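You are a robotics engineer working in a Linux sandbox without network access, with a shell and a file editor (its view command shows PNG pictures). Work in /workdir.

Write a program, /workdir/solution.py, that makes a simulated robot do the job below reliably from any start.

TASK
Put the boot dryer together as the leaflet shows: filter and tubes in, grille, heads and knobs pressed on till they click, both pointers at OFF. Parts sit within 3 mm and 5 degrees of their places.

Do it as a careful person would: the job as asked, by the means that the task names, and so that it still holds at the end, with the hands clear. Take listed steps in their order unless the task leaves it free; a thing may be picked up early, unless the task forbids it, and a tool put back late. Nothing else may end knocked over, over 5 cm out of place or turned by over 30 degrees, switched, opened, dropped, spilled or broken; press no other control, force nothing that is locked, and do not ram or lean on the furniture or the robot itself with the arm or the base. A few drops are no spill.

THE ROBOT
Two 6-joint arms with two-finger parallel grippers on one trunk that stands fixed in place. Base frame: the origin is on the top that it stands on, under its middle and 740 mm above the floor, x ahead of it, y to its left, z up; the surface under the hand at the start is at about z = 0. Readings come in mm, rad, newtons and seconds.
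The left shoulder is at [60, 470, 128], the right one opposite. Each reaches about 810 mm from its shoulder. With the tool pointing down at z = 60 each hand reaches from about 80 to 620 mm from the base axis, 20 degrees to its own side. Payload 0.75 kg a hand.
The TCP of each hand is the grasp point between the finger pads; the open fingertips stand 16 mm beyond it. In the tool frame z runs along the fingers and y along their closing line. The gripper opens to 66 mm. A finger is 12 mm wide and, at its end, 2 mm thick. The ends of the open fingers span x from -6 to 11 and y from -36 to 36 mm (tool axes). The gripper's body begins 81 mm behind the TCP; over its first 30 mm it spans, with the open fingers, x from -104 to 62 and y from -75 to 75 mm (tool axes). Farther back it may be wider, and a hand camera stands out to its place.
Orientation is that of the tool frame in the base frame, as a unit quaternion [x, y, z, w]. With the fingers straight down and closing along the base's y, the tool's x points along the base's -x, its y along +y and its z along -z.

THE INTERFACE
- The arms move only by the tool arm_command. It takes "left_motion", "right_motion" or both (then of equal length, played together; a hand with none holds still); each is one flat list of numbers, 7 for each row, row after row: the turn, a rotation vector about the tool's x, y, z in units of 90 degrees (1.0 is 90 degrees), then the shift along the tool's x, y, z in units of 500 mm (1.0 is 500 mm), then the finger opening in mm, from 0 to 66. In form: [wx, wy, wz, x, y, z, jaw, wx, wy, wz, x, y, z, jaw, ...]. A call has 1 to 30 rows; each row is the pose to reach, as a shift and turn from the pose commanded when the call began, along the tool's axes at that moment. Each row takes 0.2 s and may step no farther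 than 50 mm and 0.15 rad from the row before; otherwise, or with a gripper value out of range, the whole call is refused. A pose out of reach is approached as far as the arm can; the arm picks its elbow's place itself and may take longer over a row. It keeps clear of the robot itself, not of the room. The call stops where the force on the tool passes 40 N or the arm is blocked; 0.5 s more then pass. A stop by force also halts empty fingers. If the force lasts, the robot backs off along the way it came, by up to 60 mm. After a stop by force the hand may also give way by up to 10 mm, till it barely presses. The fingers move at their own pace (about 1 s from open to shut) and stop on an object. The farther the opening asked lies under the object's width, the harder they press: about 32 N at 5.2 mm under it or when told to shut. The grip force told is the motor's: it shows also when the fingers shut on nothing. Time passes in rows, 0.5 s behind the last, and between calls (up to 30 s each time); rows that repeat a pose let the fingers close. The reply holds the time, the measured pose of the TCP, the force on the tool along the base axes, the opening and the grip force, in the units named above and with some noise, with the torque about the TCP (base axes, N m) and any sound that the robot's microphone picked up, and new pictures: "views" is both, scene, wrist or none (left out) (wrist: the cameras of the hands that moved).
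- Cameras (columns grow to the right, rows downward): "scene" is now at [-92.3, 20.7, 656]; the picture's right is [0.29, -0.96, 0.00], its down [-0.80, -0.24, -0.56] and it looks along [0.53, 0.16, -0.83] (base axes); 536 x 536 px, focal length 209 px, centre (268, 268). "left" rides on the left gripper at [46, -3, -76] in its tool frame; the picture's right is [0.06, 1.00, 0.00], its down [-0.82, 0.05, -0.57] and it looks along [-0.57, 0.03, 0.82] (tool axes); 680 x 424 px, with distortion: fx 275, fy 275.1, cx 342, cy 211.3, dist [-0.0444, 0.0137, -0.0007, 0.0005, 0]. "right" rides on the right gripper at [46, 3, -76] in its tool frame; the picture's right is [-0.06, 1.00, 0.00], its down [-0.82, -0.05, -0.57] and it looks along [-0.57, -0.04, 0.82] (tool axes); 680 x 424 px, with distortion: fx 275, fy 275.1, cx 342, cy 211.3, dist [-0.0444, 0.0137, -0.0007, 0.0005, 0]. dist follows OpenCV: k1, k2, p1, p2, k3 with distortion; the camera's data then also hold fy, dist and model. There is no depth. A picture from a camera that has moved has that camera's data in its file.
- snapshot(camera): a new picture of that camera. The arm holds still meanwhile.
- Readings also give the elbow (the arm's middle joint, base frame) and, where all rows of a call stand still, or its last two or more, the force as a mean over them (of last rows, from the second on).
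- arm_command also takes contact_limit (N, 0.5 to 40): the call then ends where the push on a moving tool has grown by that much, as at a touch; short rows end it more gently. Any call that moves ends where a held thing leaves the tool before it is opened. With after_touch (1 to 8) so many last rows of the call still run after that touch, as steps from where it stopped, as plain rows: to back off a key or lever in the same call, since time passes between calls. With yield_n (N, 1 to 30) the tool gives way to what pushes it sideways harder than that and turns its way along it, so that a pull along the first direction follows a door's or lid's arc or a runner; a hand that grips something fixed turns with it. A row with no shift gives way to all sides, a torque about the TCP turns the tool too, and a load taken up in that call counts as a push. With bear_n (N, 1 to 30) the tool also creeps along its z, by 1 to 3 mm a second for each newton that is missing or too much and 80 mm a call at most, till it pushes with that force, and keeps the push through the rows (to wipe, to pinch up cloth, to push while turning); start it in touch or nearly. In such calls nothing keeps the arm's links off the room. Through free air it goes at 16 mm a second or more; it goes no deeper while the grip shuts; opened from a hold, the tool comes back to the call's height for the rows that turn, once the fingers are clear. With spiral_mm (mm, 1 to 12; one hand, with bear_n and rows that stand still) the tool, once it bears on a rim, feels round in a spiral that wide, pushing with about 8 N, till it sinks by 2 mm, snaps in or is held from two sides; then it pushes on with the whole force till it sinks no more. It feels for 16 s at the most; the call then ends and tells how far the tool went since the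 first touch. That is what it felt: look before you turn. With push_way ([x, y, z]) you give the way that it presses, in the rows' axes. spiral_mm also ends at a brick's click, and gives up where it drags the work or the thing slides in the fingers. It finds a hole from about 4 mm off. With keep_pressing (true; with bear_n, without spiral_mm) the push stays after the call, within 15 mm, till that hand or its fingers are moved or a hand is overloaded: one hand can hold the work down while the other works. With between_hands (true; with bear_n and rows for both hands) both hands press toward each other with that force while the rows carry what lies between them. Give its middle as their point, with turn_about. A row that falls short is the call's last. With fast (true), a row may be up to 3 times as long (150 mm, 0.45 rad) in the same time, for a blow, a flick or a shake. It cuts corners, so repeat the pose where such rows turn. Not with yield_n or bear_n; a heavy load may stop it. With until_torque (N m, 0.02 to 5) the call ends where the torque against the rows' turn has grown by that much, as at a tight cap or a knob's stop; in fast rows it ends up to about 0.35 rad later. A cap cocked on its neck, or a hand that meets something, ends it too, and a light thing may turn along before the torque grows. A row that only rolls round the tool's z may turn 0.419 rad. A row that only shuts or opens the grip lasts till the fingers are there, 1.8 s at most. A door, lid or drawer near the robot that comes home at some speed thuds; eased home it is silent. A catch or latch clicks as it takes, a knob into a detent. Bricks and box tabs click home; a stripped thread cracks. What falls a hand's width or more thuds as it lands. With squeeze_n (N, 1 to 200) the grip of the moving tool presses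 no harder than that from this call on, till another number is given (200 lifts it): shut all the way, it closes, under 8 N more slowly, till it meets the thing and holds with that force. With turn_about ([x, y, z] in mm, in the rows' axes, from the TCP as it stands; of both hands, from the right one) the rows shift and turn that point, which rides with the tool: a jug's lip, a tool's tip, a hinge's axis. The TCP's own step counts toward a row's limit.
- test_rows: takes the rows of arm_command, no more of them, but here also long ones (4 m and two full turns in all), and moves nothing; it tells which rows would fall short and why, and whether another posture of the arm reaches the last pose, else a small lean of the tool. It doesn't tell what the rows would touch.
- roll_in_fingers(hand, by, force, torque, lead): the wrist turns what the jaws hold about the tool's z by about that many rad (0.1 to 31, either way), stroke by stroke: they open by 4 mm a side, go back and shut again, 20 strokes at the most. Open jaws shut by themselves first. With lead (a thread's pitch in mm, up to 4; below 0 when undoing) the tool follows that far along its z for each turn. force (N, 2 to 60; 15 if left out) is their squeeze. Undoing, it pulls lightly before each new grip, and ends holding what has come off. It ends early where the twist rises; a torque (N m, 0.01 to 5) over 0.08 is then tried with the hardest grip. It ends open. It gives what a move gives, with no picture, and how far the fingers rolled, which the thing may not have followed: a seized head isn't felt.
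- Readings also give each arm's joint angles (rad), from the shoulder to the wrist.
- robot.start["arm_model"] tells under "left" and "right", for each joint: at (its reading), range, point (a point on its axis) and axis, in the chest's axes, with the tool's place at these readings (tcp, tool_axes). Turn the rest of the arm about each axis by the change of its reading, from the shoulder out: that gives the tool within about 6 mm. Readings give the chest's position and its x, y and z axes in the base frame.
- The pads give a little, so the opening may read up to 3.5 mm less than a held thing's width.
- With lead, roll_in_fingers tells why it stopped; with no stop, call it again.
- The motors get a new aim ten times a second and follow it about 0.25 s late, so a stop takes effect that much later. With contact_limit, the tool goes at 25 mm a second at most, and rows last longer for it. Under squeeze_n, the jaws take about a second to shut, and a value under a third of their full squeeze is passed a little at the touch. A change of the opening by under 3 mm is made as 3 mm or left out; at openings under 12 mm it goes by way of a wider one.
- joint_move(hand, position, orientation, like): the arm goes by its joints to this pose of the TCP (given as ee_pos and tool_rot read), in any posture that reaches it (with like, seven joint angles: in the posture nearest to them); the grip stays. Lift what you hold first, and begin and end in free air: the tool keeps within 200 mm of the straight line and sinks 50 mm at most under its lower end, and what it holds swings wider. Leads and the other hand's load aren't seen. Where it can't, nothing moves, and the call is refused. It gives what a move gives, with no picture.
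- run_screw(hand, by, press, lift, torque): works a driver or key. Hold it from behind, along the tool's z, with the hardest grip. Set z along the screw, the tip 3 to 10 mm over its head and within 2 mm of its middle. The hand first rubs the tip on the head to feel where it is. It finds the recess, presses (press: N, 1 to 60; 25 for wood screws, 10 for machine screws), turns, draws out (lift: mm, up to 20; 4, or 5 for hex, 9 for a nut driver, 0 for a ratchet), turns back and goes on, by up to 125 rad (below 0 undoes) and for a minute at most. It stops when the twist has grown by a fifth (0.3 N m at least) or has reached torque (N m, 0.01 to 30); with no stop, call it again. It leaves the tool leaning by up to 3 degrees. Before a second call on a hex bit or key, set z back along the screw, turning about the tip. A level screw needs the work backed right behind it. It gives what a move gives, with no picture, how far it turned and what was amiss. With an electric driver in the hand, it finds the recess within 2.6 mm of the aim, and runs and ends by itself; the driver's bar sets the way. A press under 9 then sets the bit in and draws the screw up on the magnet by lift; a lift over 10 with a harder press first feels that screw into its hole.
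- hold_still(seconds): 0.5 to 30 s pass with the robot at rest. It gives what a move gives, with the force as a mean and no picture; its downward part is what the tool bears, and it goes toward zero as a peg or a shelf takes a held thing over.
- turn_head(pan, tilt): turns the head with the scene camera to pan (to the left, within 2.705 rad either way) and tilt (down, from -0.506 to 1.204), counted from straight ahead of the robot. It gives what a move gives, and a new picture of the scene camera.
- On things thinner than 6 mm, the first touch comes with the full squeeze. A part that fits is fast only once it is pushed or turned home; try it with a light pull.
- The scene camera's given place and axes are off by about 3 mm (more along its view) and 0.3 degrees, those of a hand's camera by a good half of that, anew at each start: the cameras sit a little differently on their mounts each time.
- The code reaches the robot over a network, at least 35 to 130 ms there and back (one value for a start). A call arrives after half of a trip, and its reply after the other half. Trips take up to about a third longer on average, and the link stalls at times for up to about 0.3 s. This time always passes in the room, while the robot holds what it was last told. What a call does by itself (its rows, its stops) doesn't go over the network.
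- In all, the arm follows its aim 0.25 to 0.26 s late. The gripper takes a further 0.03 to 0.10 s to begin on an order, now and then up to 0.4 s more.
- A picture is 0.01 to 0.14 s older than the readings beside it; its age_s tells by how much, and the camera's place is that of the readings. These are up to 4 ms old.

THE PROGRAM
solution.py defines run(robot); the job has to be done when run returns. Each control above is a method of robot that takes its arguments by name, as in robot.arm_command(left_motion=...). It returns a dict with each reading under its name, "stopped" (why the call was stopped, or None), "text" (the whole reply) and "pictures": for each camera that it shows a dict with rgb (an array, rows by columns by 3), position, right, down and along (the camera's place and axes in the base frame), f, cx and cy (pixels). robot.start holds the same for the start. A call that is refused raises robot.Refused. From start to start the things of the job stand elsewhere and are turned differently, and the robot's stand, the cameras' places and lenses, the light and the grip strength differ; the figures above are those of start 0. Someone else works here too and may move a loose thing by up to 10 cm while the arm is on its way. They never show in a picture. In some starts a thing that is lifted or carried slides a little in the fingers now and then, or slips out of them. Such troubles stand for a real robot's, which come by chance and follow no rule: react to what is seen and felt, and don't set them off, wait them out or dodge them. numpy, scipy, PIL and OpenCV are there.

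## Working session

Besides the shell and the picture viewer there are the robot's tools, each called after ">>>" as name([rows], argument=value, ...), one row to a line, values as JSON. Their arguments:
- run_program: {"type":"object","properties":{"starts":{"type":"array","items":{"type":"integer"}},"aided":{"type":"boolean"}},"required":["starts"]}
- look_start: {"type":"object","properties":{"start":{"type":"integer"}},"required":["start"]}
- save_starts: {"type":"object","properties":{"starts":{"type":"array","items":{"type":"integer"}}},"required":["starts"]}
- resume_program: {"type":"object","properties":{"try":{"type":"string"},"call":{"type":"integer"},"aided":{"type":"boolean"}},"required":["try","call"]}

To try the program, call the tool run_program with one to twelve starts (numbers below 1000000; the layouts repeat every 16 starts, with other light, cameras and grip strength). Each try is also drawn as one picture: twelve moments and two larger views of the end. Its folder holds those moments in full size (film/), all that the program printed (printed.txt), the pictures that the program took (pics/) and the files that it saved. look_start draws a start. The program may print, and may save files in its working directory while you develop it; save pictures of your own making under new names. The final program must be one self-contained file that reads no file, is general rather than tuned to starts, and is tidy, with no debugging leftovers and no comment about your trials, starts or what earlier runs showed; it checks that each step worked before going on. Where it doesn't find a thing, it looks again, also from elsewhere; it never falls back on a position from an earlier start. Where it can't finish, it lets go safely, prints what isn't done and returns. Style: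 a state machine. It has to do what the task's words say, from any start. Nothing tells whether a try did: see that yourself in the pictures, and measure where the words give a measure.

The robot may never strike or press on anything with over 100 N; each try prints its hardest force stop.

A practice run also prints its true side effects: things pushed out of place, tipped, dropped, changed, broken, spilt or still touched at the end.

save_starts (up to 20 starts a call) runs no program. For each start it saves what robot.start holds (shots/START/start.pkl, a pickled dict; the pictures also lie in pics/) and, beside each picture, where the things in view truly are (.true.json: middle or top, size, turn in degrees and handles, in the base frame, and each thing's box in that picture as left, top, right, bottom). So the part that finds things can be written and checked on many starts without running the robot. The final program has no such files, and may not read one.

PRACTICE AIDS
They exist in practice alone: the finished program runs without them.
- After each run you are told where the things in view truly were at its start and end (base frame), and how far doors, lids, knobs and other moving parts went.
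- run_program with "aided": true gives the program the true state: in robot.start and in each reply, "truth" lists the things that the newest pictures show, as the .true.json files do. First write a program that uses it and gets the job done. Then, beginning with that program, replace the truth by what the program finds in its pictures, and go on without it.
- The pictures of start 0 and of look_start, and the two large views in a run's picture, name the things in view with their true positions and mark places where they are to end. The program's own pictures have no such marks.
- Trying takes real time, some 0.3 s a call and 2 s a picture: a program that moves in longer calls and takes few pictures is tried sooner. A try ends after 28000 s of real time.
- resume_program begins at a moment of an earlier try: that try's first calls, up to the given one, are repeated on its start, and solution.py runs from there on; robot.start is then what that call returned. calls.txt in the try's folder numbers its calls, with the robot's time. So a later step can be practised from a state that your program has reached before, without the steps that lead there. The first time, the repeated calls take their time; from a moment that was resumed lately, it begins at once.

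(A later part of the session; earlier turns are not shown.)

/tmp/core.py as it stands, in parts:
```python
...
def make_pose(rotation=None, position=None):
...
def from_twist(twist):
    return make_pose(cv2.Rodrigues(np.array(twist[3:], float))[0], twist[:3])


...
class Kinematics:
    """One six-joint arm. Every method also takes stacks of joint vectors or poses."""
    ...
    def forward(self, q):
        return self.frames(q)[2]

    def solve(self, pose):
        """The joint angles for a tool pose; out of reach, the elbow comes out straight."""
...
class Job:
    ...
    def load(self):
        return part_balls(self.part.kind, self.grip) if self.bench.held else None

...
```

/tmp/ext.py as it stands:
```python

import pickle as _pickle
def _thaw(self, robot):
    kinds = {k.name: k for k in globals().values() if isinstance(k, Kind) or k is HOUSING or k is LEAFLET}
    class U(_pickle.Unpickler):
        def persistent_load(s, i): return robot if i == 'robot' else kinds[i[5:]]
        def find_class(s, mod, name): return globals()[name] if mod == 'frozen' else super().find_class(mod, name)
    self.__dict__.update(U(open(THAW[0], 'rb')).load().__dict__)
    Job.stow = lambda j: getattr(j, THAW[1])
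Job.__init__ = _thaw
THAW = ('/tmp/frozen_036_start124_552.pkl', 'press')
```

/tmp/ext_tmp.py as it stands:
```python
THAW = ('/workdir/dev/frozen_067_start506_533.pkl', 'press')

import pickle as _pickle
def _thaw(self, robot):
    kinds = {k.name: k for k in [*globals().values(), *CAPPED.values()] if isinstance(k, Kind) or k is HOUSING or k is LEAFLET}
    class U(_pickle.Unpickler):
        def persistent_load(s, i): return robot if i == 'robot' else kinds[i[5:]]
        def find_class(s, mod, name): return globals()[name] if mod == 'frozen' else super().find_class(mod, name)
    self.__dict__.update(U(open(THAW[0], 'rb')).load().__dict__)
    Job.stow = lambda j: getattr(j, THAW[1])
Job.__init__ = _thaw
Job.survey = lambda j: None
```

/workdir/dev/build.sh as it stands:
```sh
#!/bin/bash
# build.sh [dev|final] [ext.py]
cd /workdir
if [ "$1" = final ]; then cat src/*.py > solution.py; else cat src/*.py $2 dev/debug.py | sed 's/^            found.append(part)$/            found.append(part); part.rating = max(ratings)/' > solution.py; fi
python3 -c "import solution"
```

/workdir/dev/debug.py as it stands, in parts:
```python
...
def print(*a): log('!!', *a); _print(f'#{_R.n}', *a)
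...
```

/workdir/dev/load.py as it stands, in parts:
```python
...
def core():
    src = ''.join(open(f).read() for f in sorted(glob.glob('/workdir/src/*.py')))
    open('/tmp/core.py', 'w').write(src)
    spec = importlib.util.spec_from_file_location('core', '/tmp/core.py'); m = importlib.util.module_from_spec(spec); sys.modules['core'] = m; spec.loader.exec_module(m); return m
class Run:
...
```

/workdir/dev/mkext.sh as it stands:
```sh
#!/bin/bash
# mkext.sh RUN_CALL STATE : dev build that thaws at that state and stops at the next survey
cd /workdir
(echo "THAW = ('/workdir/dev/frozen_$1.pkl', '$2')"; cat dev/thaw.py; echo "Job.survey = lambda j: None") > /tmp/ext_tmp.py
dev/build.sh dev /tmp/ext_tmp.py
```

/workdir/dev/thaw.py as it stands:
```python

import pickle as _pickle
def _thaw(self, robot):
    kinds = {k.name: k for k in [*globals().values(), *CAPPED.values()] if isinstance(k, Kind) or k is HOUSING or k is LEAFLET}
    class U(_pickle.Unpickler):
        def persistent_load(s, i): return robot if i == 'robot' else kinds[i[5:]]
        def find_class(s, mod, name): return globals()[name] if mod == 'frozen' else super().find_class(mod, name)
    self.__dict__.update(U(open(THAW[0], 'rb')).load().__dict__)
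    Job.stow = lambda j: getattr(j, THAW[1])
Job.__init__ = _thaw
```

```bash
cd /workdir && cat > /tmp/e4.py <<'EOF'
import sys; sys.path.insert(0,'dev')
from load import *
np.set_printoptions(precision=0, suppress=True, linewidth=200)
run, side, k = sys.argv[1], sys.argv[2], int(sys.argv[3])
log = pickle.load(open(f'runs/{run}/log.pkl', 'rb'))[0]
m = core(); K = m.Kinematics(Run('066_start493').log[0][2]['arm_model'][side], np.array([0, 0, 128.]))
q = np.array([K.solve(m.make_pose(m.Rotation.from_quat(r[2][side + '_tool_rot']).as_matrix(), r[2][side + '_ee_pos'])) for r in log[:k + 1]])
print(1000 * (q[1:] - q[0]).T)
T = K.forward(q[0]); C = [T]
for r in log[1:k + 1]:
    row = np.array(r[1][side + '_motion'][-7:]); C.append(C[-1] @ m.from_twist(np.r_[row[3:6] * 500, row[:3] * np.pi / 2]))
c = K.solve(np.array(C)); print('command'); print(1000 * (c[1:] - c[0]).T)
EOF
python3 /tmp/e4.py 075_start493 right 14; python3 /tmp/e4.py 074_start543 right 10
```

```text
[[ -0.   0.  -0.  -1.   1.   1.   1.  -0.  -0.   1.   1.   1.   1.   1.]
 [  1.   2.  -0.   0.  -0.   0.   9.  10.  10.  19.  19.  17.  13.   4.]
 [ -2.  -5.   3.   7.   8.  10.  -2.  -5.  -5.  -6.  -0.   7.  14.  35.]
 [  1.  -1.   2.   2.  -0.  -0.   1.   2.   1.   1.  -0.  -0.   1.   1.]
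 [  6.   6.   4.  -1.  -3.   1.  10.   3.   5.  15.  -8. -10. -14. -26.]
 [ -5.  -2.  -4.  -5.  -1.   0.  -2.  -2.  -3.  -2.   1.  -3.  -1.  -3.]]
command
[[  0.   1.   1.   0.   1.   1.   0.  -0.  -0.  -0.  -1.  -2.  -2.  -3.]
 [-11.  -6.  -3.  -1.   1.  13.  14.  11.  19.  26.  11.  13.   4.   9.]
 [ 18.  19.  20.  22.  24.  16.  12.  13.  14.  22.  36.  51.  62.  73.]
 [  1.   1.   1.   1.   1.   1.   2.   2.   2.   2.   2.   3.   3.   4.]
 [ -7.  -6.  -3.  -8. -11.   3.  -2.  -9.   0.   3. -24. -23. -33. -30.]
 [ -0.  -0.  -0.  -0.   0.  -0.  -1.  -1.  -1.  -1.  -1.  -2.  -3.  -3.]]
[[ -1.  -0.  -0.  -1.  -1.  -2.  -2.  -2.  -3.  -2.]
 [  1.   0.   1.  -1.  10.  10.  11.  11.  12.   7.]
 [ -1.  15.  18.  23.  19.  21.  24.  24.  33.  45.]
 [  1.   2.   2.   3.   2.   2.   2.   2.   3.   3.]
 [  4.  -5. -10. -15.  -9. -21. -20. -20. -29. -40.]
 [  4.   6.   6.   5.   5.   7.   6.   6.   5.   7.]]
command
[[ -1.  -1.  -2.  -2.  -3.  -3.  -3.  -2.  -2.  -1.]
 [ -9.  -4.  -2.  -0.   9.   3.   7.   3.   9.   0.]
 [ 15.  19.  31.  33.  28.  45.  46.  52.  58.  69.]
 [  1.   1.   1.   1.   1.   1.   1.   1.   1.   1.]
 [ -5.  -4. -18. -22. -14. -37. -31. -37. -37. -50.]
 [  1.   1.   1.   0.  -1.  -1.  -1.  -0.   1.   1.]]
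```

```bash
cd /workdir && cp /tmp/src_v26/h_job.py src/h_job.py && python3 - <<'EOF'
import sys; sys.path.insert(0,'dev'); from sub import sub
sub('h_', '''        It takes the push off again and gives the height that was reached. On the rim of the entry, the push stays
        light. A tube leans with whatever pushes it, so over one the hand steers against its own drift.
        """
        arm, force, steering = self.arm, 0.0, np.zeros(3)
''', '''        It takes the push off again and gives the height that was reached. Above the entry only the joints' friction
        holds the hand up, so there the stride grows instead; on the entry's rim, the push stays light. A tube leans
        with whatever pushes it, so over one the hand steers against its own drift.
        """
        arm, force, stride, steering = self.arm, 0.0, 4, np.zeros(3)
''')
sub('h_', "(2 if force else 4)", "(2 if force else stride)")
sub('h_', '''            force = force + 3.5 if before - height < 0.8 else max(0.0, force - (before - height))
''', '''            if height > entry + 1.3 and stride < 10:
                stride += 3
            elif before - height < 0.8:
                force += 3.5
            else:
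                force, stride = max(0.0, force - (before - height)), 4
''')
EOF
dev/mkext.sh 066_start493_579 press; cat > dev/showpush.sh <<'EOF'
#!/bin/bash
grep "push\|heard" $1 | sed -E 's/.*push ([0-9]+) h=(\S+) off \[ *(\S+) +([^] ]+) *\].*/\1:\2(\3,\4)/; s/.*heard: //' | tr '\n' ' '; echo
EOF
chmod +x dev/showpush.sh
```

```text
(no output)
```

>>> resume_program(try="066_start493", call=579)

```text
start 493: the program ran to its end; ended at 834 s after 26 calls; force stops 0; side effects: none; picture: runs/076_start493/film.png
truly, at the start (base frame, mm): dryer base middle [431.0, 14.0, 44.0], turned -89.0 degrees; air filter middle [199.0, 273.0, 11.0], turned -50.0 degrees; boot tube middle [429.0, 462.0, 83.0], turned -173.0 degrees; boot tube middle [422.0, 335.0, 83.0], turned -27.0 degrees; glove tube middle [291.0, 298.0, 55.0], turned -25.0 degrees; glove tube middle [455.0, 231.0, 55.0], turned -130.0 degrees; filter grille middle [181.0, 90.0, 14.0], turned -15.0 degrees; heat knob middle [216.0, -137.0, 11.0], turned 64.0 degrees; timer knob middle [285.0, -102.0, 11.0], turned -114.0 degrees; boot head middle [283.0, 102.0, 25.0], turned 77.0 degrees; boot head middle [221.0, 374.0, 25.0], turned -83.0 degrees; glove head middle [227.0, -246.0, 23.0], turned -126.0 degrees; glove head middle [285.0, -19.0, 23.0], turned -126.0 degrees; leaflet middle [664.0, -4.0, 133.0], turned -90.0 degrees
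truly, at the end (base frame, mm): dryer base middle [431.0, 14.0, 44.0], turned -89.0 degrees; boot tube middle [478.0, -45.0, 149.0], turned 86.0 degrees; boot tube middle [475.0, 75.0, 149.0], turned -45.0 degrees; glove tube middle [439.0, -110.0, 121.0], turned -144.0 degrees; glove tube middle [434.0, 138.0, 121.0], turned 118.0 degrees; filter grille middle [395.0, 14.0, 80.0], turned -31.0 degrees; heat knob middle [384.0, 81.0, 77.0], turned -86.0 degrees; timer knob middle [387.0, -55.0, 77.0], turned -89.0 degrees; boot head middle [478.0, -45.0, 240.0], turned 72.0 degrees; boot head middle [221.0, 374.0, 25.0], turned -83.0 degrees; glove head middle [439.0, -109.0, 183.0], turned -95.0 degrees; glove head middle [434.0, 138.0, 183.0], turned -142.0 degrees; leaflet middle [664.0, -4.0, 133.0], turned -90.0 degrees
#26 Not done: boot head
calls 26 cpu 1
```

```bash
cd /workdir && dev/showpush.sh runs/076_start493/trace.txt; dev/mkext.sh 071_start543_485 press
```

```text
0:19.5(-0.9,-1.1) 0:20.6(-0.4,-0.6) 0:16.4(-0.2,-0.6) 0:16.4(-0.1,-0.6) 4:13.2(-2.3,-1.7) 0:13.7(-2.8,-2.) 4:14.4(-4.,-2.6) 7:10.1(-4.7,-2.5) 3:10.9(-4.9,-1.4) 6:9.9(-4.5,-0.7) 6:10.1(-4.1,0.4) 9:8.4(-3.7,0.5) 7:8.3(-3.3,1.) 11:5.7(-3.6,0.9) 8:5.6(-3.5,1.1) 12:5.4(-3.8,1.) 15:4.7(-4.3,0.8) 19:4.3(-4.5,1.) snap 22:0.1(-5.2,0.4) 
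```

>>> resume_program(try="071_start543", call=485)

```text
start 543: the program ran to its end; ended at 781 s after 22 calls; force stops 0; side effects: none; picture: runs/077_start543/film.png
truly, at the start (base frame, mm): dryer base middle [412.0, 18.0, 44.0], turned -90.0 degrees; air filter middle [317.0, 239.0, 11.0], turned -54.0 degrees; boot tube middle [469.0, 414.0, 83.0], turned -72.0 degrees; boot tube middle [470.0, 285.0, 83.0], turned 84.0 degrees; glove tube middle [310.0, 327.0, 55.0], turned 49.0 degrees; glove tube middle [408.0, 250.0, 55.0], turned -84.0 degrees; filter grille middle [261.0, 33.0, 14.0], turned -78.0 degrees; heat knob middle [122.0, 28.0, 11.0], turned 43.0 degrees; timer knob middle [187.0, -72.0, 11.0], turned 17.0 degrees; boot head middle [201.0, 144.0, 25.0], turned -74.0 degrees; boot head middle [73.0, 276.0, 25.0], turned -114.0 degrees; glove head middle [79.0, -169.0, 23.0], turned 164.0 degrees; glove head middle [263.0, -63.0, 23.0], turned -139.0 degrees; leaflet middle [652.0, 142.0, 133.0], turned -87.0 degrees
truly, at the end (base frame, mm): dryer base middle [412.0, 18.0, 44.0], turned -90.0 degrees; air filter middle [376.0, 18.0, 77.0], turned 168.0 degrees; boot tube middle [456.0, -43.0, 149.0], turned -174.0 degrees; boot tube middle [457.0, 77.0, 149.0], turned 62.0 degrees; glove tube middle [417.0, 141.0, 121.0], turned 37.0 degrees; glove tube middle [416.0, -106.0, 121.0], turned -155.0 degrees; filter grille middle [376.0, 18.0, 80.0], turned -85.0 degrees; heat knob middle [366.0, 86.0, 77.0], turned -89.0 degrees; timer knob middle [366.0, -50.0, 77.0], turned -91.0 degrees; boot head middle [201.0, 144.0, 25.0], turned -74.0 degrees; boot head middle [73.0, 276.0, 25.0], turned -114.0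 degrees; glove head middle [417.0, -106.0, 184.0], turned 120.0 degrees; glove head middle [263.0, -63.0, 23.0], turned -139.0 degrees; leaflet middle [652.0, 142.0, 133.0], turned -87.0 degrees
#22 Not done: glove head, boot head, boot head
calls 22 cpu 1
```

```bash
cd /workdir && dev/showpush.sh runs/077_start543/trace.txt; dev/mkext.sh 067_start506_533 press
```

```text
0:20.7(-0.5,-0.2) 0:17.9(-0.9,-0.3) 0:10.7(-1.3,-0.4) 0:10.3(-1.6,-0.4) 4:9.6(-1.5,-0.7) 7:8.7(-1.7,-1.2) 6:7.9(-1.6,-1.4) 10:6.6(-1.3,-1.5) 8:5.5(-1.,-1.7) 7:5.1(-0.7,-1.9) 11:3.3(-0.3,-1.9) 9:3.3(0.,-1.9) 12:3.1(0.2,-2.2) 16:2.3(0.4,-2.3) snap 19:-0.6(0.5,-2.5) 
```

```bash
cd /workdir && ls && ls src dev /tmp/*.py /tmp/src_v* -d && wc -l src/*.py && cat dev/build.sh
```

```text
dev
pics
runs
shots
solution.py
src
start0
/tmp/a.py
/tmp/b.py
/tmp/c.py
/tmp/col.py
/tmp/col2.py
/tmp/col3.py
/tmp/core.py
/tmp/dev_036.py
/tmp/dev_v3.py
/tmp/e.py
/tmp/e2.py
/tmp/e3.py
/tmp/e4.py
/tmp/ext.py
/tmp/ext459.py
/tmp/extA.py
/tmp/extB.py
/tmp/ext_tmp.py
/tmp/feat.py
/tmp/feat2.py
/tmp/final_v1.py
/tmp/final_v2.py
/tmp/final_v3.py
/tmp/final_v4.py
/tmp/final_v5.py
/tmp/g.py
/tmp/p.py
/tmp/p1.py
/tmp/p2.py
/tmp/p3.py
/tmp/p4.py
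/tmp/ptr.py
/tmp/s.py
/tmp/seq.py
/tmp/solution_dev19.py
/tmp/src_v14
/tmp/src_v15
/tmp/src_v16
/tmp/src_v19
/tmp/src_v20
/tmp/src_v22
/tmp/src_v23
/tmp/src_v24
/tmp/src_v25
/tmp/src_v26
/tmp/st.py
/tmp/stiff.py
/tmp/t.py
/tmp/v.py
/tmp/wedge.py
dev
src
   155 src/a_geometry.py
   190 src/b_shapes.py
   234 src/c_vision.py
   293 src/d_finding.py
   248 src/e_arm.py
   283 src/f_plan.py
   165 src/g_bench.py
   698 src/h_job.py
  2266 total
#!/bin/bash
# build.sh [dev|final] [ext.py]
cd /workdir
if [ "$1" = final ]; then cat src/*.py > solution.py; else cat src/*.py $2 dev/debug.py | sed 's/^            found.append(part)$/            found.append(part); part.rating = max(ratings)/' > solution.py; fi
python3 -c "import solution"
```

```bash
cd /workdir && cp -r src /tmp/src_v27 && dev/build.sh final && python3 dev/lint.py && cp solution.py /tmp/final_v6.py && diff /tmp/final_v5.py /tmp/final_v6.py; cat src/h_job.py
```

```text
[]
1760,1761c1760,1762
<         It takes the push off again and gives the height that was reached. On the rim of the entry, the push stays
<         light. A tube leans with whatever pushes it, so over one the hand steers against its own drift.
---
>         It takes the push off again and gives the height that was reached. Above the entry only the joints' friction
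>         holds the hand up, so there the stride grows instead; on the entry's rim, the push stays light. A tube leans
>         with whatever pushes it, so over one the hand steers against its own drift.
1763c1764
<         arm, force, steering = self.arm, 0.0, np.zeros(3)
---
>         arm, force, stride, steering = self.arm, 0.0, 4, np.zeros(3)
1771c1772
<             pose = self.over(max(height - (2 if force else 4), floor - 1))
---
>             pose = self.over(max(height - (2 if force else stride), floor - 1))
1776c1777,1782
<             force = force + 3.5 if before - height < 0.8 else max(0.0, force - (before - height))
---
>             if height > entry + 1.3 and stride < 10:
>                 stride += 3
>             elif before - height < 0.8:
>                 force += 3.5
>             else:
>                 force, stride = max(0.0, force - (before - height)), 4
# ---------------------------------------------------------------- the job

class Job:
    """A state machine: each state is a method that does one stage of the work and returns the next state."""
    SETBACKS = 8
    HARDEST_PUSH = 33.0
    ASKEW = spread(2, 2, 6, 0.12, 0.12, 0.001)

    def __init__(self, robot):
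        self.robot = robot
        self.calibration = Calibration()
        self.arms = [Arm(robot, side, self.calibration) for side in ("left", "right")]
        self.bench = Bench(robot, self.arms, self.calibration)
        self.planner = Planner(self.arms, self.bench.things)
        self.step = self.part = self.tool = self.grip = self.aside = self.turn = None
        self.setbacks = self.rounds = self.misses = self.tamps = self.unfound = 0
        self.checked = []

    def run(self):
        state = self.stow
        while state:
            try:
                state = state()
            except (Hindered, self.robot.Refused) as trouble:
                print(f"{state.__name__}: {trouble}")
                self.setbacks += 1
                if state == self.give_up:
                    break
                if state in (self.approach, self.take):
                    self.planner.shunned.append(self.part.pose @ self.tool)
                if isinstance(trouble, Slipped) and self.bench.held:
                    state = self.follow_slip
                else:
                    state = self.recover if self.setbacks < self.SETBACKS else self.give_up
        undone = [step.kind.name for step in self.bench.steps if not step.part or not self.at_off(step)]
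        print("Not done: " + ", ".join(undone) if undone else "The boot dryer is put together.")

    # ------------------------------------------------------------ helpers

    @property
    def load(self):
        return part_balls(self.part.kind, self.grip) if self.bench.held else None

    def go(self, arm, pose):
        load = self.load if arm is self.arm else None
        route = self.planner.route(arm, pose, arm.gap, load, without=(self.bench.held,))
        if route is None:
            raise Hindered(f"no free way for the {arm.side} arm")
        arm.travel(route)

    def park(self, keep=None):
        for arm in self.arms:
            if arm is not keep and not arm.parked:
                self.go(arm, arm.kinematics.forward(arm.rest))
        if self.bench.held:
            self.part.pose = self.arm.pose @ self.grip

    def back_off(self, arm):
        """Draws the hand back along its fingers, if they are empty, and then up, as far as there is room."""
        holding = arm is self.arm and self.bench.held
        for back, rise in ((0, 40),) if holding else ((50, 0), (0, 50)):
            pose = moved(arm.pose @ shift(z=-back), rise * UP)
            q = arm.kinematics.solve(np.array([arm.pose, pose]))
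            room = self.planner.clearance(arm, q, arm.gap, without=(self.bench.held,))
            if arm.reaches(pose) and (holding or arm.margin(q[1]) > -0.06) and room[1] > min(room[0] - 2, 10):
                arm.move(pose)

    def would_see(self, arm, pose):
        """The hand camera's view, without a picture, from a pose of the tool."""
        view = copy.copy(arm.view)
        view.pose, view.covered, view.blockers = pose @ arm.mount, np.zeros_like(view.covered), self.bench.things
        view.cover_fingers(arm.mount, arm.gap)
        return view

    def viewpoint(self, arm, thing, poses, extra=0.0):
        """The one of the tool poses from which the hand camera sees the thing best, or None."""
        cost = self.planner.rate(arm, poses[:, None], arm.gap, load=self.load, without=(self.bench.held,)) + extra
        for index in np.flatnonzero(cost < np.inf):
            if self.bench.held:
                self.part.pose = poses[index] @ self.grip
            cost[index] += 600 / (len(Outline(self.would_see(arm, poses[index]), thing, thing.pose).pixels) + 10)
        return poses[cost.argmin()] if cost.min() < np.inf else None

    @staticmethod
    def poses_above(arm, thing, backs, heights, tilts, swing=0):
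        """Tool poses that face a thing, at those distances short of it, heights and tilts."""
        away = thing.pose[:3, 3] - arm.kinematics.shoulder
        above = shift(*thing.pose[:2, 3]) @ spin(2, math.atan2(away[1], away[0]))
        return np.array([above @ shift(-back, aside, z) @ spin(2, swing * DEG) @ spin(1, math.pi - tilt * DEG)
                         for back, aside, z, tilt in grid(backs, (-40, 0, 40), heights, tilts)])

    def lookouts(self, arm, count=5):
        """Tool poses from which the hand camera sees most of the table between them."""
        x, y, _ = arm.kinematics.shoulder
        draws = self.planner.random.uniform((-20, 200, 305, -20, -160), (105, 620, 380, 50, 160), (1500, 5))
        poses = np.array([shift(x, y) @ spin(2, -np.sign(y) * bearing * DEG) @ shift(reach, 0, z)
                          @ spin(1, math.pi - tilt * DEG) @ spin(2, roll * DEG)
                          for bearing, reach, z, tilt, roll in draws])
        poses = poses[self.planner.rate(arm, poses[:, None], OPEN) < 4.5][:250]
        spots = spots_round((280, 0.45 * y), 420, 30)[:, :3]
        spots = spots[(spots[:, 0] > 0) & (spots[:, 0] < 620)]
        spots[:, 2] = support(spots, self.bench.dryer) + 15
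        sights = []
        for pose in poses:
            view = self.would_see(arm, pose)
            seen = view.shows(view.project(spots)) & in_sight(view, None, spots)
            sights.append(seen * np.minimum(1, 420 / np.linalg.norm(spots - view.pose[:3, 3], axis=1)))
        chosen, covered = [], np.zeros(len(spots))
        for _ in range(min(count, len(poses))):
            chosen.append(np.maximum(sights, covered).sum(1).argmax())
            covered = np.maximum(covered, sights[chosen[-1]])
        return sorted(poses[chosen], key=lambda pose: arm.kinematics.solve(pose)[5])

    def look_in_hand(self):
        """Takes a picture and finds how the part sits between the fingers."""
        arm, part = self.arm, self.part
        if arm.gap < 2 * part.kind.radius - 8:
            raise Slipped("the fingers are empty")
        view = arm.look()
        part.pose = gripped = arm.pose @ self.grip
        firm, slid = [carried_over(doubt, inverse(self.grip) @ shift(z=PAD))
                      for doubt in (spread(1.5, 1, 1.5, 0.015, 0.04, 0.015), spread(6, 1.5, 6, 0.03, 0.2, 0.03))]
        score = matched = 0.0
        for rise, doubt in ((0, firm), (0, slid), (-12, slid), (-24, slid), (12, slid)):
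            trial = Thing(part.kind, moved(gripped, rise * UP))
            fit = None if rise and matched > 0.7 else fit_thing(view, trial, doubt)
            if fit and fit.matched > 0.45 and fit.score > 1.08 * score:
                part.pose, score, matched = trial.pose @ from_twist(fit.twist), fit.score, fit.matched
        if part.kind.pointer:
            self.read_pointer(view, part)
        self.grip = inverse(arm.pose) @ part.pose
        return view

    @staticmethod
    def read_pointer(view, knob):
        """Turns the knob's frame so that its y runs along the pointer."""
        angle = pointer_angle(view, knob)
        if angle is not None:
            knob.pose, knob.aimed = knob.pose @ spin(2, angle - math.pi / 2), True
        return angle is not None

    @staticmethod
    def at_off(step):
        return not step.kind.pointer or (step.part.aimed and abs(heading(step.sits)) < 2.5 * DEG)

    @staticmethod
    def entered(step, sits):
        """Whether a part with that pose over its seat has found its way in."""
        slant, depth = (3.5 * DEG, 5) if step.kind.tube else (16 * DEG, step.entry - 2)
        return np.hypot(*sits[:2, 3]) < 3.5 and lean(sits) < slant and abs(sits[2, 3]) < depth

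    def check_tube(self, step, seen):
        """Counts a tube's step as undone if the tube hasn't shown in its place or has shown askew."""
        tube = step.part
        if seen is False:
            self.bench.lose(tube)
            raise Hindered(f"the {tube.kind.name} isn't where it was")
        if lean(tube.pose) > 3.5 * DEG:
            step.part = None
            raise Hindered(f"the {tube.kind.name} stands askew")

    def over(self, height):
        """The tool's pose that holds the part that high over its goal."""
        goal = self.bench.goal(self.step) if self.aside is None else self.aside
        return moved(goal @ self.turn, height * UP) @ inverse(self.grip)

    @property
    def fingertips(self):
        """How high the fingertips are above the held part's bottom."""
        return apply(inverse(self.grip), [(x, 0, 16) for x in (-6, 11)])[:, 2].min()

    @property
    def on_tube(self):
        """Whether the held part is a head that has gone some way onto its tube."""
        if not (self.step.below and self.deliver == self.carry):
            return False
        sits = inverse(self.bench.goal(self.step)) @ self.arm.pose @ self.grip
        return np.hypot(*sits[:2, 3]) < 12 and abs(sits[2, 3]) < 12

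    @property
    def deliver(self):
        return self.carry if self.aside is None and self.bench.host(self.step) else self.put_aside

    @property
    def host_slot(self):
        return "part" if self.step.below else "dryer"

    def lower(self, floor, entry, hardest):
        """Lowers the held part, pushing harder where it doesn't sink, till it clicks, reaches the floor or sticks.

        It takes the push off again and gives the height that was reached. Above the entry only the joints' friction
        holds the hand up, so there the stride grows instead; on the entry's rim, the push stays light. A tube leans
        with whatever pushes it, so over one the hand steers against its own drift.
        """
        arm, force, stride, steering = self.arm, 0.0, 4, np.zeros(3)
        trail = arm.trail_toward(moved(arm.pose, -10 * UP))
        arm.clicked, self.checked = False, []
        height = arm.pose[2, 3] - self.over(0)[2, 3]
        for _ in range(36 + int(height / 2)):
            limit, asked = (hardest, hardest + 12) if height < entry - 4 else (7, 13)
            if arm.clicked or height < floor + 0.8 or force > asked or (force > 3 and arm.force[2] > limit):
                break
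            pose = self.over(max(height - (2 if force else stride), floor - 1))
            arm.push(moved(pose, steering), trail, force)
            if self.step.below:
                steering[:2] = np.clip(steering[:2] + 0.5 * ((pose - arm.pose) @ self.grip)[:2, 3], -7, 7)
            before, height = height, arm.pose[2, 3] - self.over(0)[2, 3]
            if height > entry + 1.3 and stride < 10:
                stride += 3
            elif before - height < 0.8:
                force += 3.5
            else:
                force, stride = max(0.0, force - (before - height)), 4
        arm.relax()
        return height

    def open_up(self, pose, way=0.0):
        """Opens the fingers as wide as there is room for, at a pose and on that much of the way back from it."""
        arm, part = self.arm, self.part
        q = arm.kinematics.solve(np.array([pose @ shift(z=-back) for back in np.linspace(0, way, 4)]))
        opening = max(np.linspace(OPEN, opening_for(part.kind), 3),
                      key=lambda gap: min(self.planner.clearance(arm, q, gap, without=(part,)).min(), 8))
        if opening != arm.jaw:
            arm.set_jaw(opening)

    def let_go(self):
        """Opens the fingers and draws the hand back."""
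        arm = self.arm
        self.part.pose, self.bench.held = arm.pose @ self.grip, None
        self.open_up(arm.pose, 55)
        arm.move(arm.pose @ shift(z=-55), step=12)
        self.open_up(arm.pose)

    # ------------------------------------------------------------ states

    def stow(self):
        """Draws both arms up and aside, out of the head camera's view."""
        for arm in self.arms:
            arm.travel([np.r_[arm.q[0], arm.rest[1:]], arm.rest])
        return self.survey

    def survey(self):
        """Finds the dryer, the leaflet and the parts with the head camera."""
        bench = self.bench
        self.park()
        bench.follow_dryer()
        for pan, tilt in ((0.3, 0.9), (-0.3, 0.9), (0.0, 1.1), (None, None)):
            view = bench.scene()
            if bench.find_fixtures(view):
                break
            if pan is None:
                raise Hindered("the dryer or its leaflet isn't to be seen")
            self.robot.turn_head(pan=pan, tilt=tilt)
        bench.review(view)
        if not self.arms[0].calibrated:
            bench.search([view], bench.SURE)
        return self.deliver if bench.held else self.calibrate

    def calibrate(self):
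        """Learns an arm's errors from three looks at the dryer."""
        arm = next((arm for arm in self.arms if not arm.calibrated), None)
        if not arm:
            return self.search if len(self.bench.missing) > self.unfound else self.choose
        dryer, sightings = self.bench.dryer, 0
        self.planner.floor = 165.0 * bool(self.bench.missing)
        for swing, tilt in ((0, 15), (-35, 10), (35, 10)):
            poses = self.poses_above(arm, dryer, (50, 100, 150, 200), (200, 240), [tilt], swing)
            pose = self.viewpoint(arm, dryer, poses)
            if pose is not None:
                self.go(arm, pose)
                sightings += self.bench.observe(arm, arm.look(), "dryer")
        self.park()
        self.planner.floor = 0.0
        if not sightings or not self.bench.dryer_stayed(self.bench.scene()):
            self.calibration.forget(arm)
            raise Hindered(f"the {arm.side} hand's camera doesn't find the dryer in its place")
        arm.calibrated = True
        return self.calibrate
< truncated lines 305-419 >
...is there and how it is turned."""
        arm, part, bench = self.arm, self.part, self.bench
        expected, aimed, dryer = part.pose, part.aimed, bench.dryer.pose[:3, 3]
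        self.open_up(part.pose @ self.tool, Planner.STANDOFF)
        self.look_at_part(arm, part.pose @ self.tool @ shift(z=-Planner.STANDOFF), margin=15)
        if part is self.step.part:
            self.step.sits = spin(2, heading(inverse(bench.goal(self.step)) @ part.pose))
        bench.find_fixtures(bench.scene())
        if np.linalg.norm(bench.dryer.pose[:3, 3] - dryer) > 10:
            raise Hindered("the dryer has been moved")
        for step in bench.steps:
            if step.kind is part.kind and part in bench.loose and not step.part and bench.host(step):
                if self.entered(step, inverse(bench.goal(step)) @ part.pose):
                    self.step, arm.clicked = step, False
                    return self.verify
        turned = part.aimed > aimed or np.linalg.norm(to_twist(inverse(expected) @ part.pose)[3:]) > 12 * DEG
        cramped = self.planner.pick_costs(arm, part, self.tool[None], slack=3.0)[0] == np.inf
        return self.choose if turned or cramped else self.take

    def take(self):
        """Closes in on the part and grips it."""
        arm, part = self.arm, self.part
        arm.move(part.pose @ self.tool @ shift(z=-34))
        if not self.bench.observe(arm, arm.look(), "part"):
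            raise Hindered(f"the {part.kind.name} isn't where it was")
        pose = part.pose @ self.tool
        arm.settle(pose @ shift(z=-27), PAD * UP, 1.5, tries=2)
        arm.move(pose @ shift(z=-10), step=10)
        arm.settle(pose, PAD * UP, 1.2, tries=3)
        arm.set_jaw(0)
        if abs(arm.gap - (2 * part.kind.radius - 1.5)) > 4:
            raise Hindered(f"the fingers haven't closed on the {part.kind.name}")
        grip = inverse(arm.pose) @ part.pose
        self.grip = from_twist([0, 0, 0, *np.cross(grip[:3, 2], unit(grip[:3, 2] * (1, 0, 1)))]) @ grip
        self.grip[1, 3] = 0
        self.bench.held, arm.clicked = part, part is self.step.part
        return self.twist if arm.clicked else self.lift

    def lift(self):
        """Lifts the part. One that lay on the deck may have turned a knob, so the pointers are to be read again."""
        from_collar = self.part.kind.tube and lean(self.part.pose) < 25 * DEG
        if support(self.arm.pose[:3, 3], self.bench.dryer) and not from_collar:
            for step in self.bench.steps:
                if step.part:
                    step.part.aimed = False
        self.arm.move(moved(self.arm.pose, 45 * UP))
        self.look_in_hand()
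        return self.deliver

    def carry(self):
        """Takes the part to its host and checks that the host is there."""
        arm, step, bench = self.arm, self.step, self.bench
        self.turn = self.planner.arrival(arm, self.part, bench.goal(step), inverse(self.grip))
        if self.turn is None:
            return self.put_aside
        self.calibration.loosen("dryer", spread(1, 1, 0.01, 1e-4, 1e-4, 0.004))
        if step.below:
            self.calibration.watch("part", step.below.part, spread(2, 2, 1.5, 0.02, 0.02, 0.001))
        entry = self.over(step.entry)
        offsets = grid((-30, 0, 30), (-50, 0, 50), (22, 55))
        facing = spin(2, math.atan2(entry[1, 1], entry[0, 1]) + math.pi / 2)
        poses = np.array([moved(entry, offset) for offset in apply(facing, offsets)])
        pose = self.viewpoint(arm, bench.host(step), poses, np.linalg.norm(offsets, axis=1) / 40)
        self.go(arm, self.over(step.entry + 22) if pose is None else pose)
        view = self.look_in_hand()
        if self.fingertips > max(self.part.kind.grips) + 12:
            return self.put_aside
        seen = bench.observe(arm, view, self.host_slot)
        if seen is False:
            self.calibration.loosen(self.host_slot, self.ASKEW if step.below else spread(5, 5, 0.1, 0.001, 0.001, 0.02))
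            arm.move(moved(arm.pose, 10 * UP))
            seen = bench.observe(arm, self.look_in_hand(), self.host_slot)
        if not seen and not bench.dryer_stayed(bench.scene()):
            raise Hindered("the dryer has been moved")
        if step.below:
            self.check_tube(step.below, seen)
        elif seen is False:
            raise Hindered("the dryer isn't where it was")
        return self.align

    def align(self):
        """Sets the part right over its entry or, after misses, at further points of a spiral round it."""
        arm, entry = self.arm, self.step.entry
        radius, bearing = 1.4 * math.sqrt(max(self.misses - 1, 0) % 9), 2.4 * self.misses
        self.turn = spin(2, bearing) @ shift(radius) @ spin(2, heading(self.turn) - bearing)
        arm.move(self.over(entry + 20))
        arm.move(self.over(entry + 11))
        self.bench.observe(arm, self.look_in_hand(), self.host_slot)
        arm.move(self.over(entry + 6))
        arm.settle(self.over(entry + 3), self.grip[:3, 3], 0.8)
        return self.press

    def press(self):
        """Lowers the part into its seat: till it clicks if it is of that kind, and a tube till it stands upright.

        A head that sticks part way is set straight where it is, since lifting it might draw its tube out.
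        """
        arm, step, kind = self.arm, self.step, self.part.kind
        floor = max(-3.5, step.entry + 1 - self.fingertips) if kind.proud else -3.5
        for _ in range(4):
            height = self.lower(floor, step.entry, self.HARDEST_PUSH if kind.clicks else 8)
            missed = not arm.clicked and not (kind.proud and height < max(floor, 0) + 1.8)
            if not missed:
                break
            self.bench.observe(arm, self.look_in_hand(), self.host_slot)
            sits = inverse(self.bench.goal(step)) @ self.part.pose
            height, slant = sits[2, 3], lean(sits)
            missed = height > (step.entry - 2 if kind.proud else 6) or slant > 4 * DEG or np.hypot(*sits[:2, 3]) > 5
            if not (kind.tube or step.below) or height > 12:
                break
            if kind.tube:
                self.turn = shift(*sits[:2, 3]) @ spin(2, heading(self.turn))
            if height < 1.5 and slant < 1.5 * DEG:
                break
        if not missed:
            return self.stroke if kind.tube or step.below else self.release
        if self.on_tube:
            return self.release
        self.misses += 1
        if self.misses % 5 == 0:
            raise Hindered(f"the {kind.name} doesn't go in")
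        return self.align

    def stroke(self):
        """Slides the fingers lightly down a tube or its head and opens them while they still bear down.

        That leaves the tube standing flat, so that it neither rocks nor drops in its collar.
        """
        arm, part = self.arm, self.part
        arm.ease_grip()
        height = arm.pose[2, 3] - self.over(0)[2, 3]
        longest = np.clip(self.fingertips - part.kind.belly[0] - 6, 2, 22)
        poses = np.array([self.over(height - way) for way in np.linspace(2, longest, 5)])
        part.pose = self.bench.goal(self.step) @ self.turn
        free = self.planner.clearance(arm, arm.kinematics.solve(poses), arm.gap, between=part) > 3
        if free[0]:
            arm.move(poses[0])
            arm.move(poses[free][-1], step=4)
            self.grip = inverse(arm.pose) @ part.pose
        self.let_go()
        return self.verify

    def release(self):
        """Lets go of the part where it sits."""
        self.let_go()
        return self.verify

    def twist(self):
        """Turns a knob that sits on its shaft toward OFF."""
        arm, knob = self.arm, self.part
        self.look_in_hand()
        goal = self.next_pose(self.step)
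        turn = self.planner.arrival(arm, knob, goal, inverse(self.grip))
        goal = goal if turn is None else goal @ turn
        axis, pose = shift(*knob.pose[:3, 3]), arm.pose
        for _ in range(3):
            angle = heading(inverse(knob.pose) @ goal)
            if abs(angle) < 0.8 * DEG:
                break
            count = math.ceil(abs(angle) / (5 * DEG))
            for _ in range(count):
                pose = axis @ spin(2, angle / count) @ inverse(axis) @ pose
                arm.push(pose, -arm.SAG, 0.0)
            self.look_in_hand()
        arm.relax()
        return self.release

    def verify(self):
        """Looks whether the part sits in its place."""
        arm, step, part, bench = self.arm, self.step, self.part, self.bench
        view = arm.look()
        bench.observe(arm, view, "dryer")
        part.pose = bench.goal(step) @ spin(2, heading(inverse(bench.goal(step)) @ part.pose))
        self.calibration.watch("part", part, spread(1.5, 1.5, 3, 0.05, 0.05, 0.001))
        seen = bench.observe(arm, view, "part")
        if part.kind.pointer:
            self.read_pointer(view, part)
        sits = inverse(bench.goal(step)) @ part.pose
        entered = seen and self.entered(step, sits)
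        down = entered and (part.kind.tube or lean(sits) < 4 * DEG and sits[2, 3] < 1 + 0.5 * self.tamps)
        clicked = arm.clicked and (seen is not False or step.below)
        seated = clicked or (down and (self.tamps > 1 or not part.kind.clicks))
        if entered and not seated and self.tamps < 3:
            return self.tamp
        if not seated:
            step.part = None
            if not seen:
                bench.lose(part)
            raise Hindered(f"the {part.kind.name} doesn't sit in its place")
        if part is not step.part:
            self.setbacks = self.rounds = 0
        step.part, step.sits = part, spin(2, heading(sits))
        if step.below:
            bench.join(step)
        else:
            self.checked.append(step)
        return self.survey

    def check_over(self):
        """Looks down on each tube in turn, since it may have been jolted askew while other parts were pressed on."""
        bench, seen = self.bench, None
        step = next((step for step in bench.steps if step.kind.tube and step not in self.checked), None)
        if not step:
            self.park()
            return None
        tube, self.planner.floor = step.part, 290.0
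        for arm in sorted(self.arms, key=lambda arm: np.linalg.norm(arm.kinematics.shoulder - tube.pose[:3, 3])):
            poses = self.poses_above(arm, tube, (30, 60, 100, 150), (315, 350), (10, 25, 40))
            shallowness = np.linalg.norm((poses @ arm.mount - tube.pose)[:, :2, 3], axis=1) / 70
            pose = None if seen else self.viewpoint(arm, tube, poses, shallowness)
            if pose is not None:
                self.park(keep=arm)
                self.go(arm, pose)
                view = arm.look()
                bench.observe(arm, view, "dryer")
                bench.follow_dryer()
                self.calibration.watch("part", tube, self.ASKEW)
                seen = bench.observe(arm, view, "part")
        self.check_tube(step, seen)
        self.checked.append(step)
        return self.check_over

    def tamp(self):
        """Pushes a part that stands proud of its seat home, with the fingertips on its top."""
        arm, part = self.arm, self.part
        goal, rotation = self.bench.goal(self.step), arm.pose[:3, :3]
        corner = min((rotation @ (x, 0, 16) for x in (-6, 11)), key=lambda corner: corner[2])
        high_side = -10 * part.pose[:3, 2] * (1, 1, 0) / max(lean(part.pose), 6 * DEG)
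        spot = apply(goal, part.kind.height * UP) + high_side
        self.turn, self.grip = np.eye(4), inverse(make_pose(rotation, spot - corner)) @ goal
        proud = part.pose[2, 3] - goal[2, 3] + part.kind.radius * lean(part.pose)
        self.tamps += 1
        arm.set_jaw(0)
        arm.move(self.over(proud + 15))
        arm.settle(self.over(proud + 4), self.grip[:3, 3], 1.5, tries=2)
        self.lower(-3.5, np.inf, self.HARDEST_PUSH if part.kind.clicks or self.tamps > 1 else 16)
        arm.move(moved(arm.pose, 12 * UP) @ shift(z=-25))
        self.open_up(arm.pose)
        return self.verify

    def put_aside(self):
        """Sets the held part down at a free spot of the table, or as near to it as the hand lets the part come."""
        arm, part = self.arm, self.part
        rests = ([] if self.aside is None else [self.aside]) + self.planner.rests(part)
        for short, rest in itertools.product((0, 8, 25), rests):
            self.aside, self.turn = rest, self.planner.arrival(arm, part, moved(rest, short * UP), inverse(self.grip))
            if self.turn is not None:
                break
        else:
            raise Hindered(f"there is no place for the {part.kind.name}")
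        self.go(arm, self.over(short + 45))
        self.look_in_hand()
        arm.move(self.over(short + 20))
        arm.move(self.over(short + 8))
        self.lower(-3.5, np.inf, 5)
        self.let_go()
        part.pose = self.aside @ self.turn if lean(self.aside) < 1 else self.aside
        part.aimed &= lean(self.aside) < 1
        return self.survey

    def follow_slip(self):
        """Looks at the seat if the part has left the fingers right over it; else the part counts as missing."""
        arm, part, bench = self.arm, self.part, self.bench
        bench.held = None
        hovered = inverse(bench.goal(self.step)) @ arm.pose @ self.grip if self.deliver == self.carry else None
        if hovered is not None and np.hypot(*hovered[:2, 3]) < 12 and lean(hovered) < 15 * DEG:
            self.turn = spin(2, heading(hovered))
            part.pose = bench.goal(self.step) @ self.turn
            self.open_up(arm.pose, 30)
            arm.move(arm.pose @ shift(z=-30))
            self.go(arm, self.over(0) @ shift(z=-Planner.STANDOFF))
            return self.verify
        bench.lose(part)
        return self.recover

    def recover(self):
        """Frees the hands after a setback, so that the table can be looked over afresh."""
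        self.planner.floor = 0.0
        for arm in self.arms:
            if not arm.parked:
                arm.relax()
                placing = arm is self.arm and self.bench.held and self.deliver == self.carry
                if placing and (arm.clicked or self.on_tube):
                    return self.release
                if arm is self.arm and self.part and not self.bench.held:
                    self.open_up(arm.pose)
                self.back_off(arm)
        return self.survey

    def give_up(self):
        """Puts down what is held, at a free spot or else right below the hand, and takes the hands away."""
        if self.bench.held:
            with contextlib.suppress(Hindered, self.robot.Refused):
                self.put_aside()
        if self.bench.held:
            self.aside, self.turn = self.arm.pose @ self.grip, np.eye(4)
            self.aside[2, 3] = 0
            with contextlib.suppress(Hindered, self.robot.Refused):
                self.lower(-3.5, np.inf, 5)
            self.let_go()
        self.park()


def run(robot):
    Job(robot).run()
```

```bash
cd /workdir && dev/build.sh dev && tail -5 solution.py
```

```text
    _R = _Rec(robot); _R.fits = []; _R.states = []
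    try: _J = Job(_R); _J.run()
    except Exception:
        import traceback; log(traceback.format_exc()); raise
    finally: _pk.dump((_R.log, _R.fits), open('log.pkl', 'wb')); _pk.dump(_R.states, open('states.pkl', 'wb')); _print(f'calls {_R.n} cpu {_time.process_time():.0f}')
```

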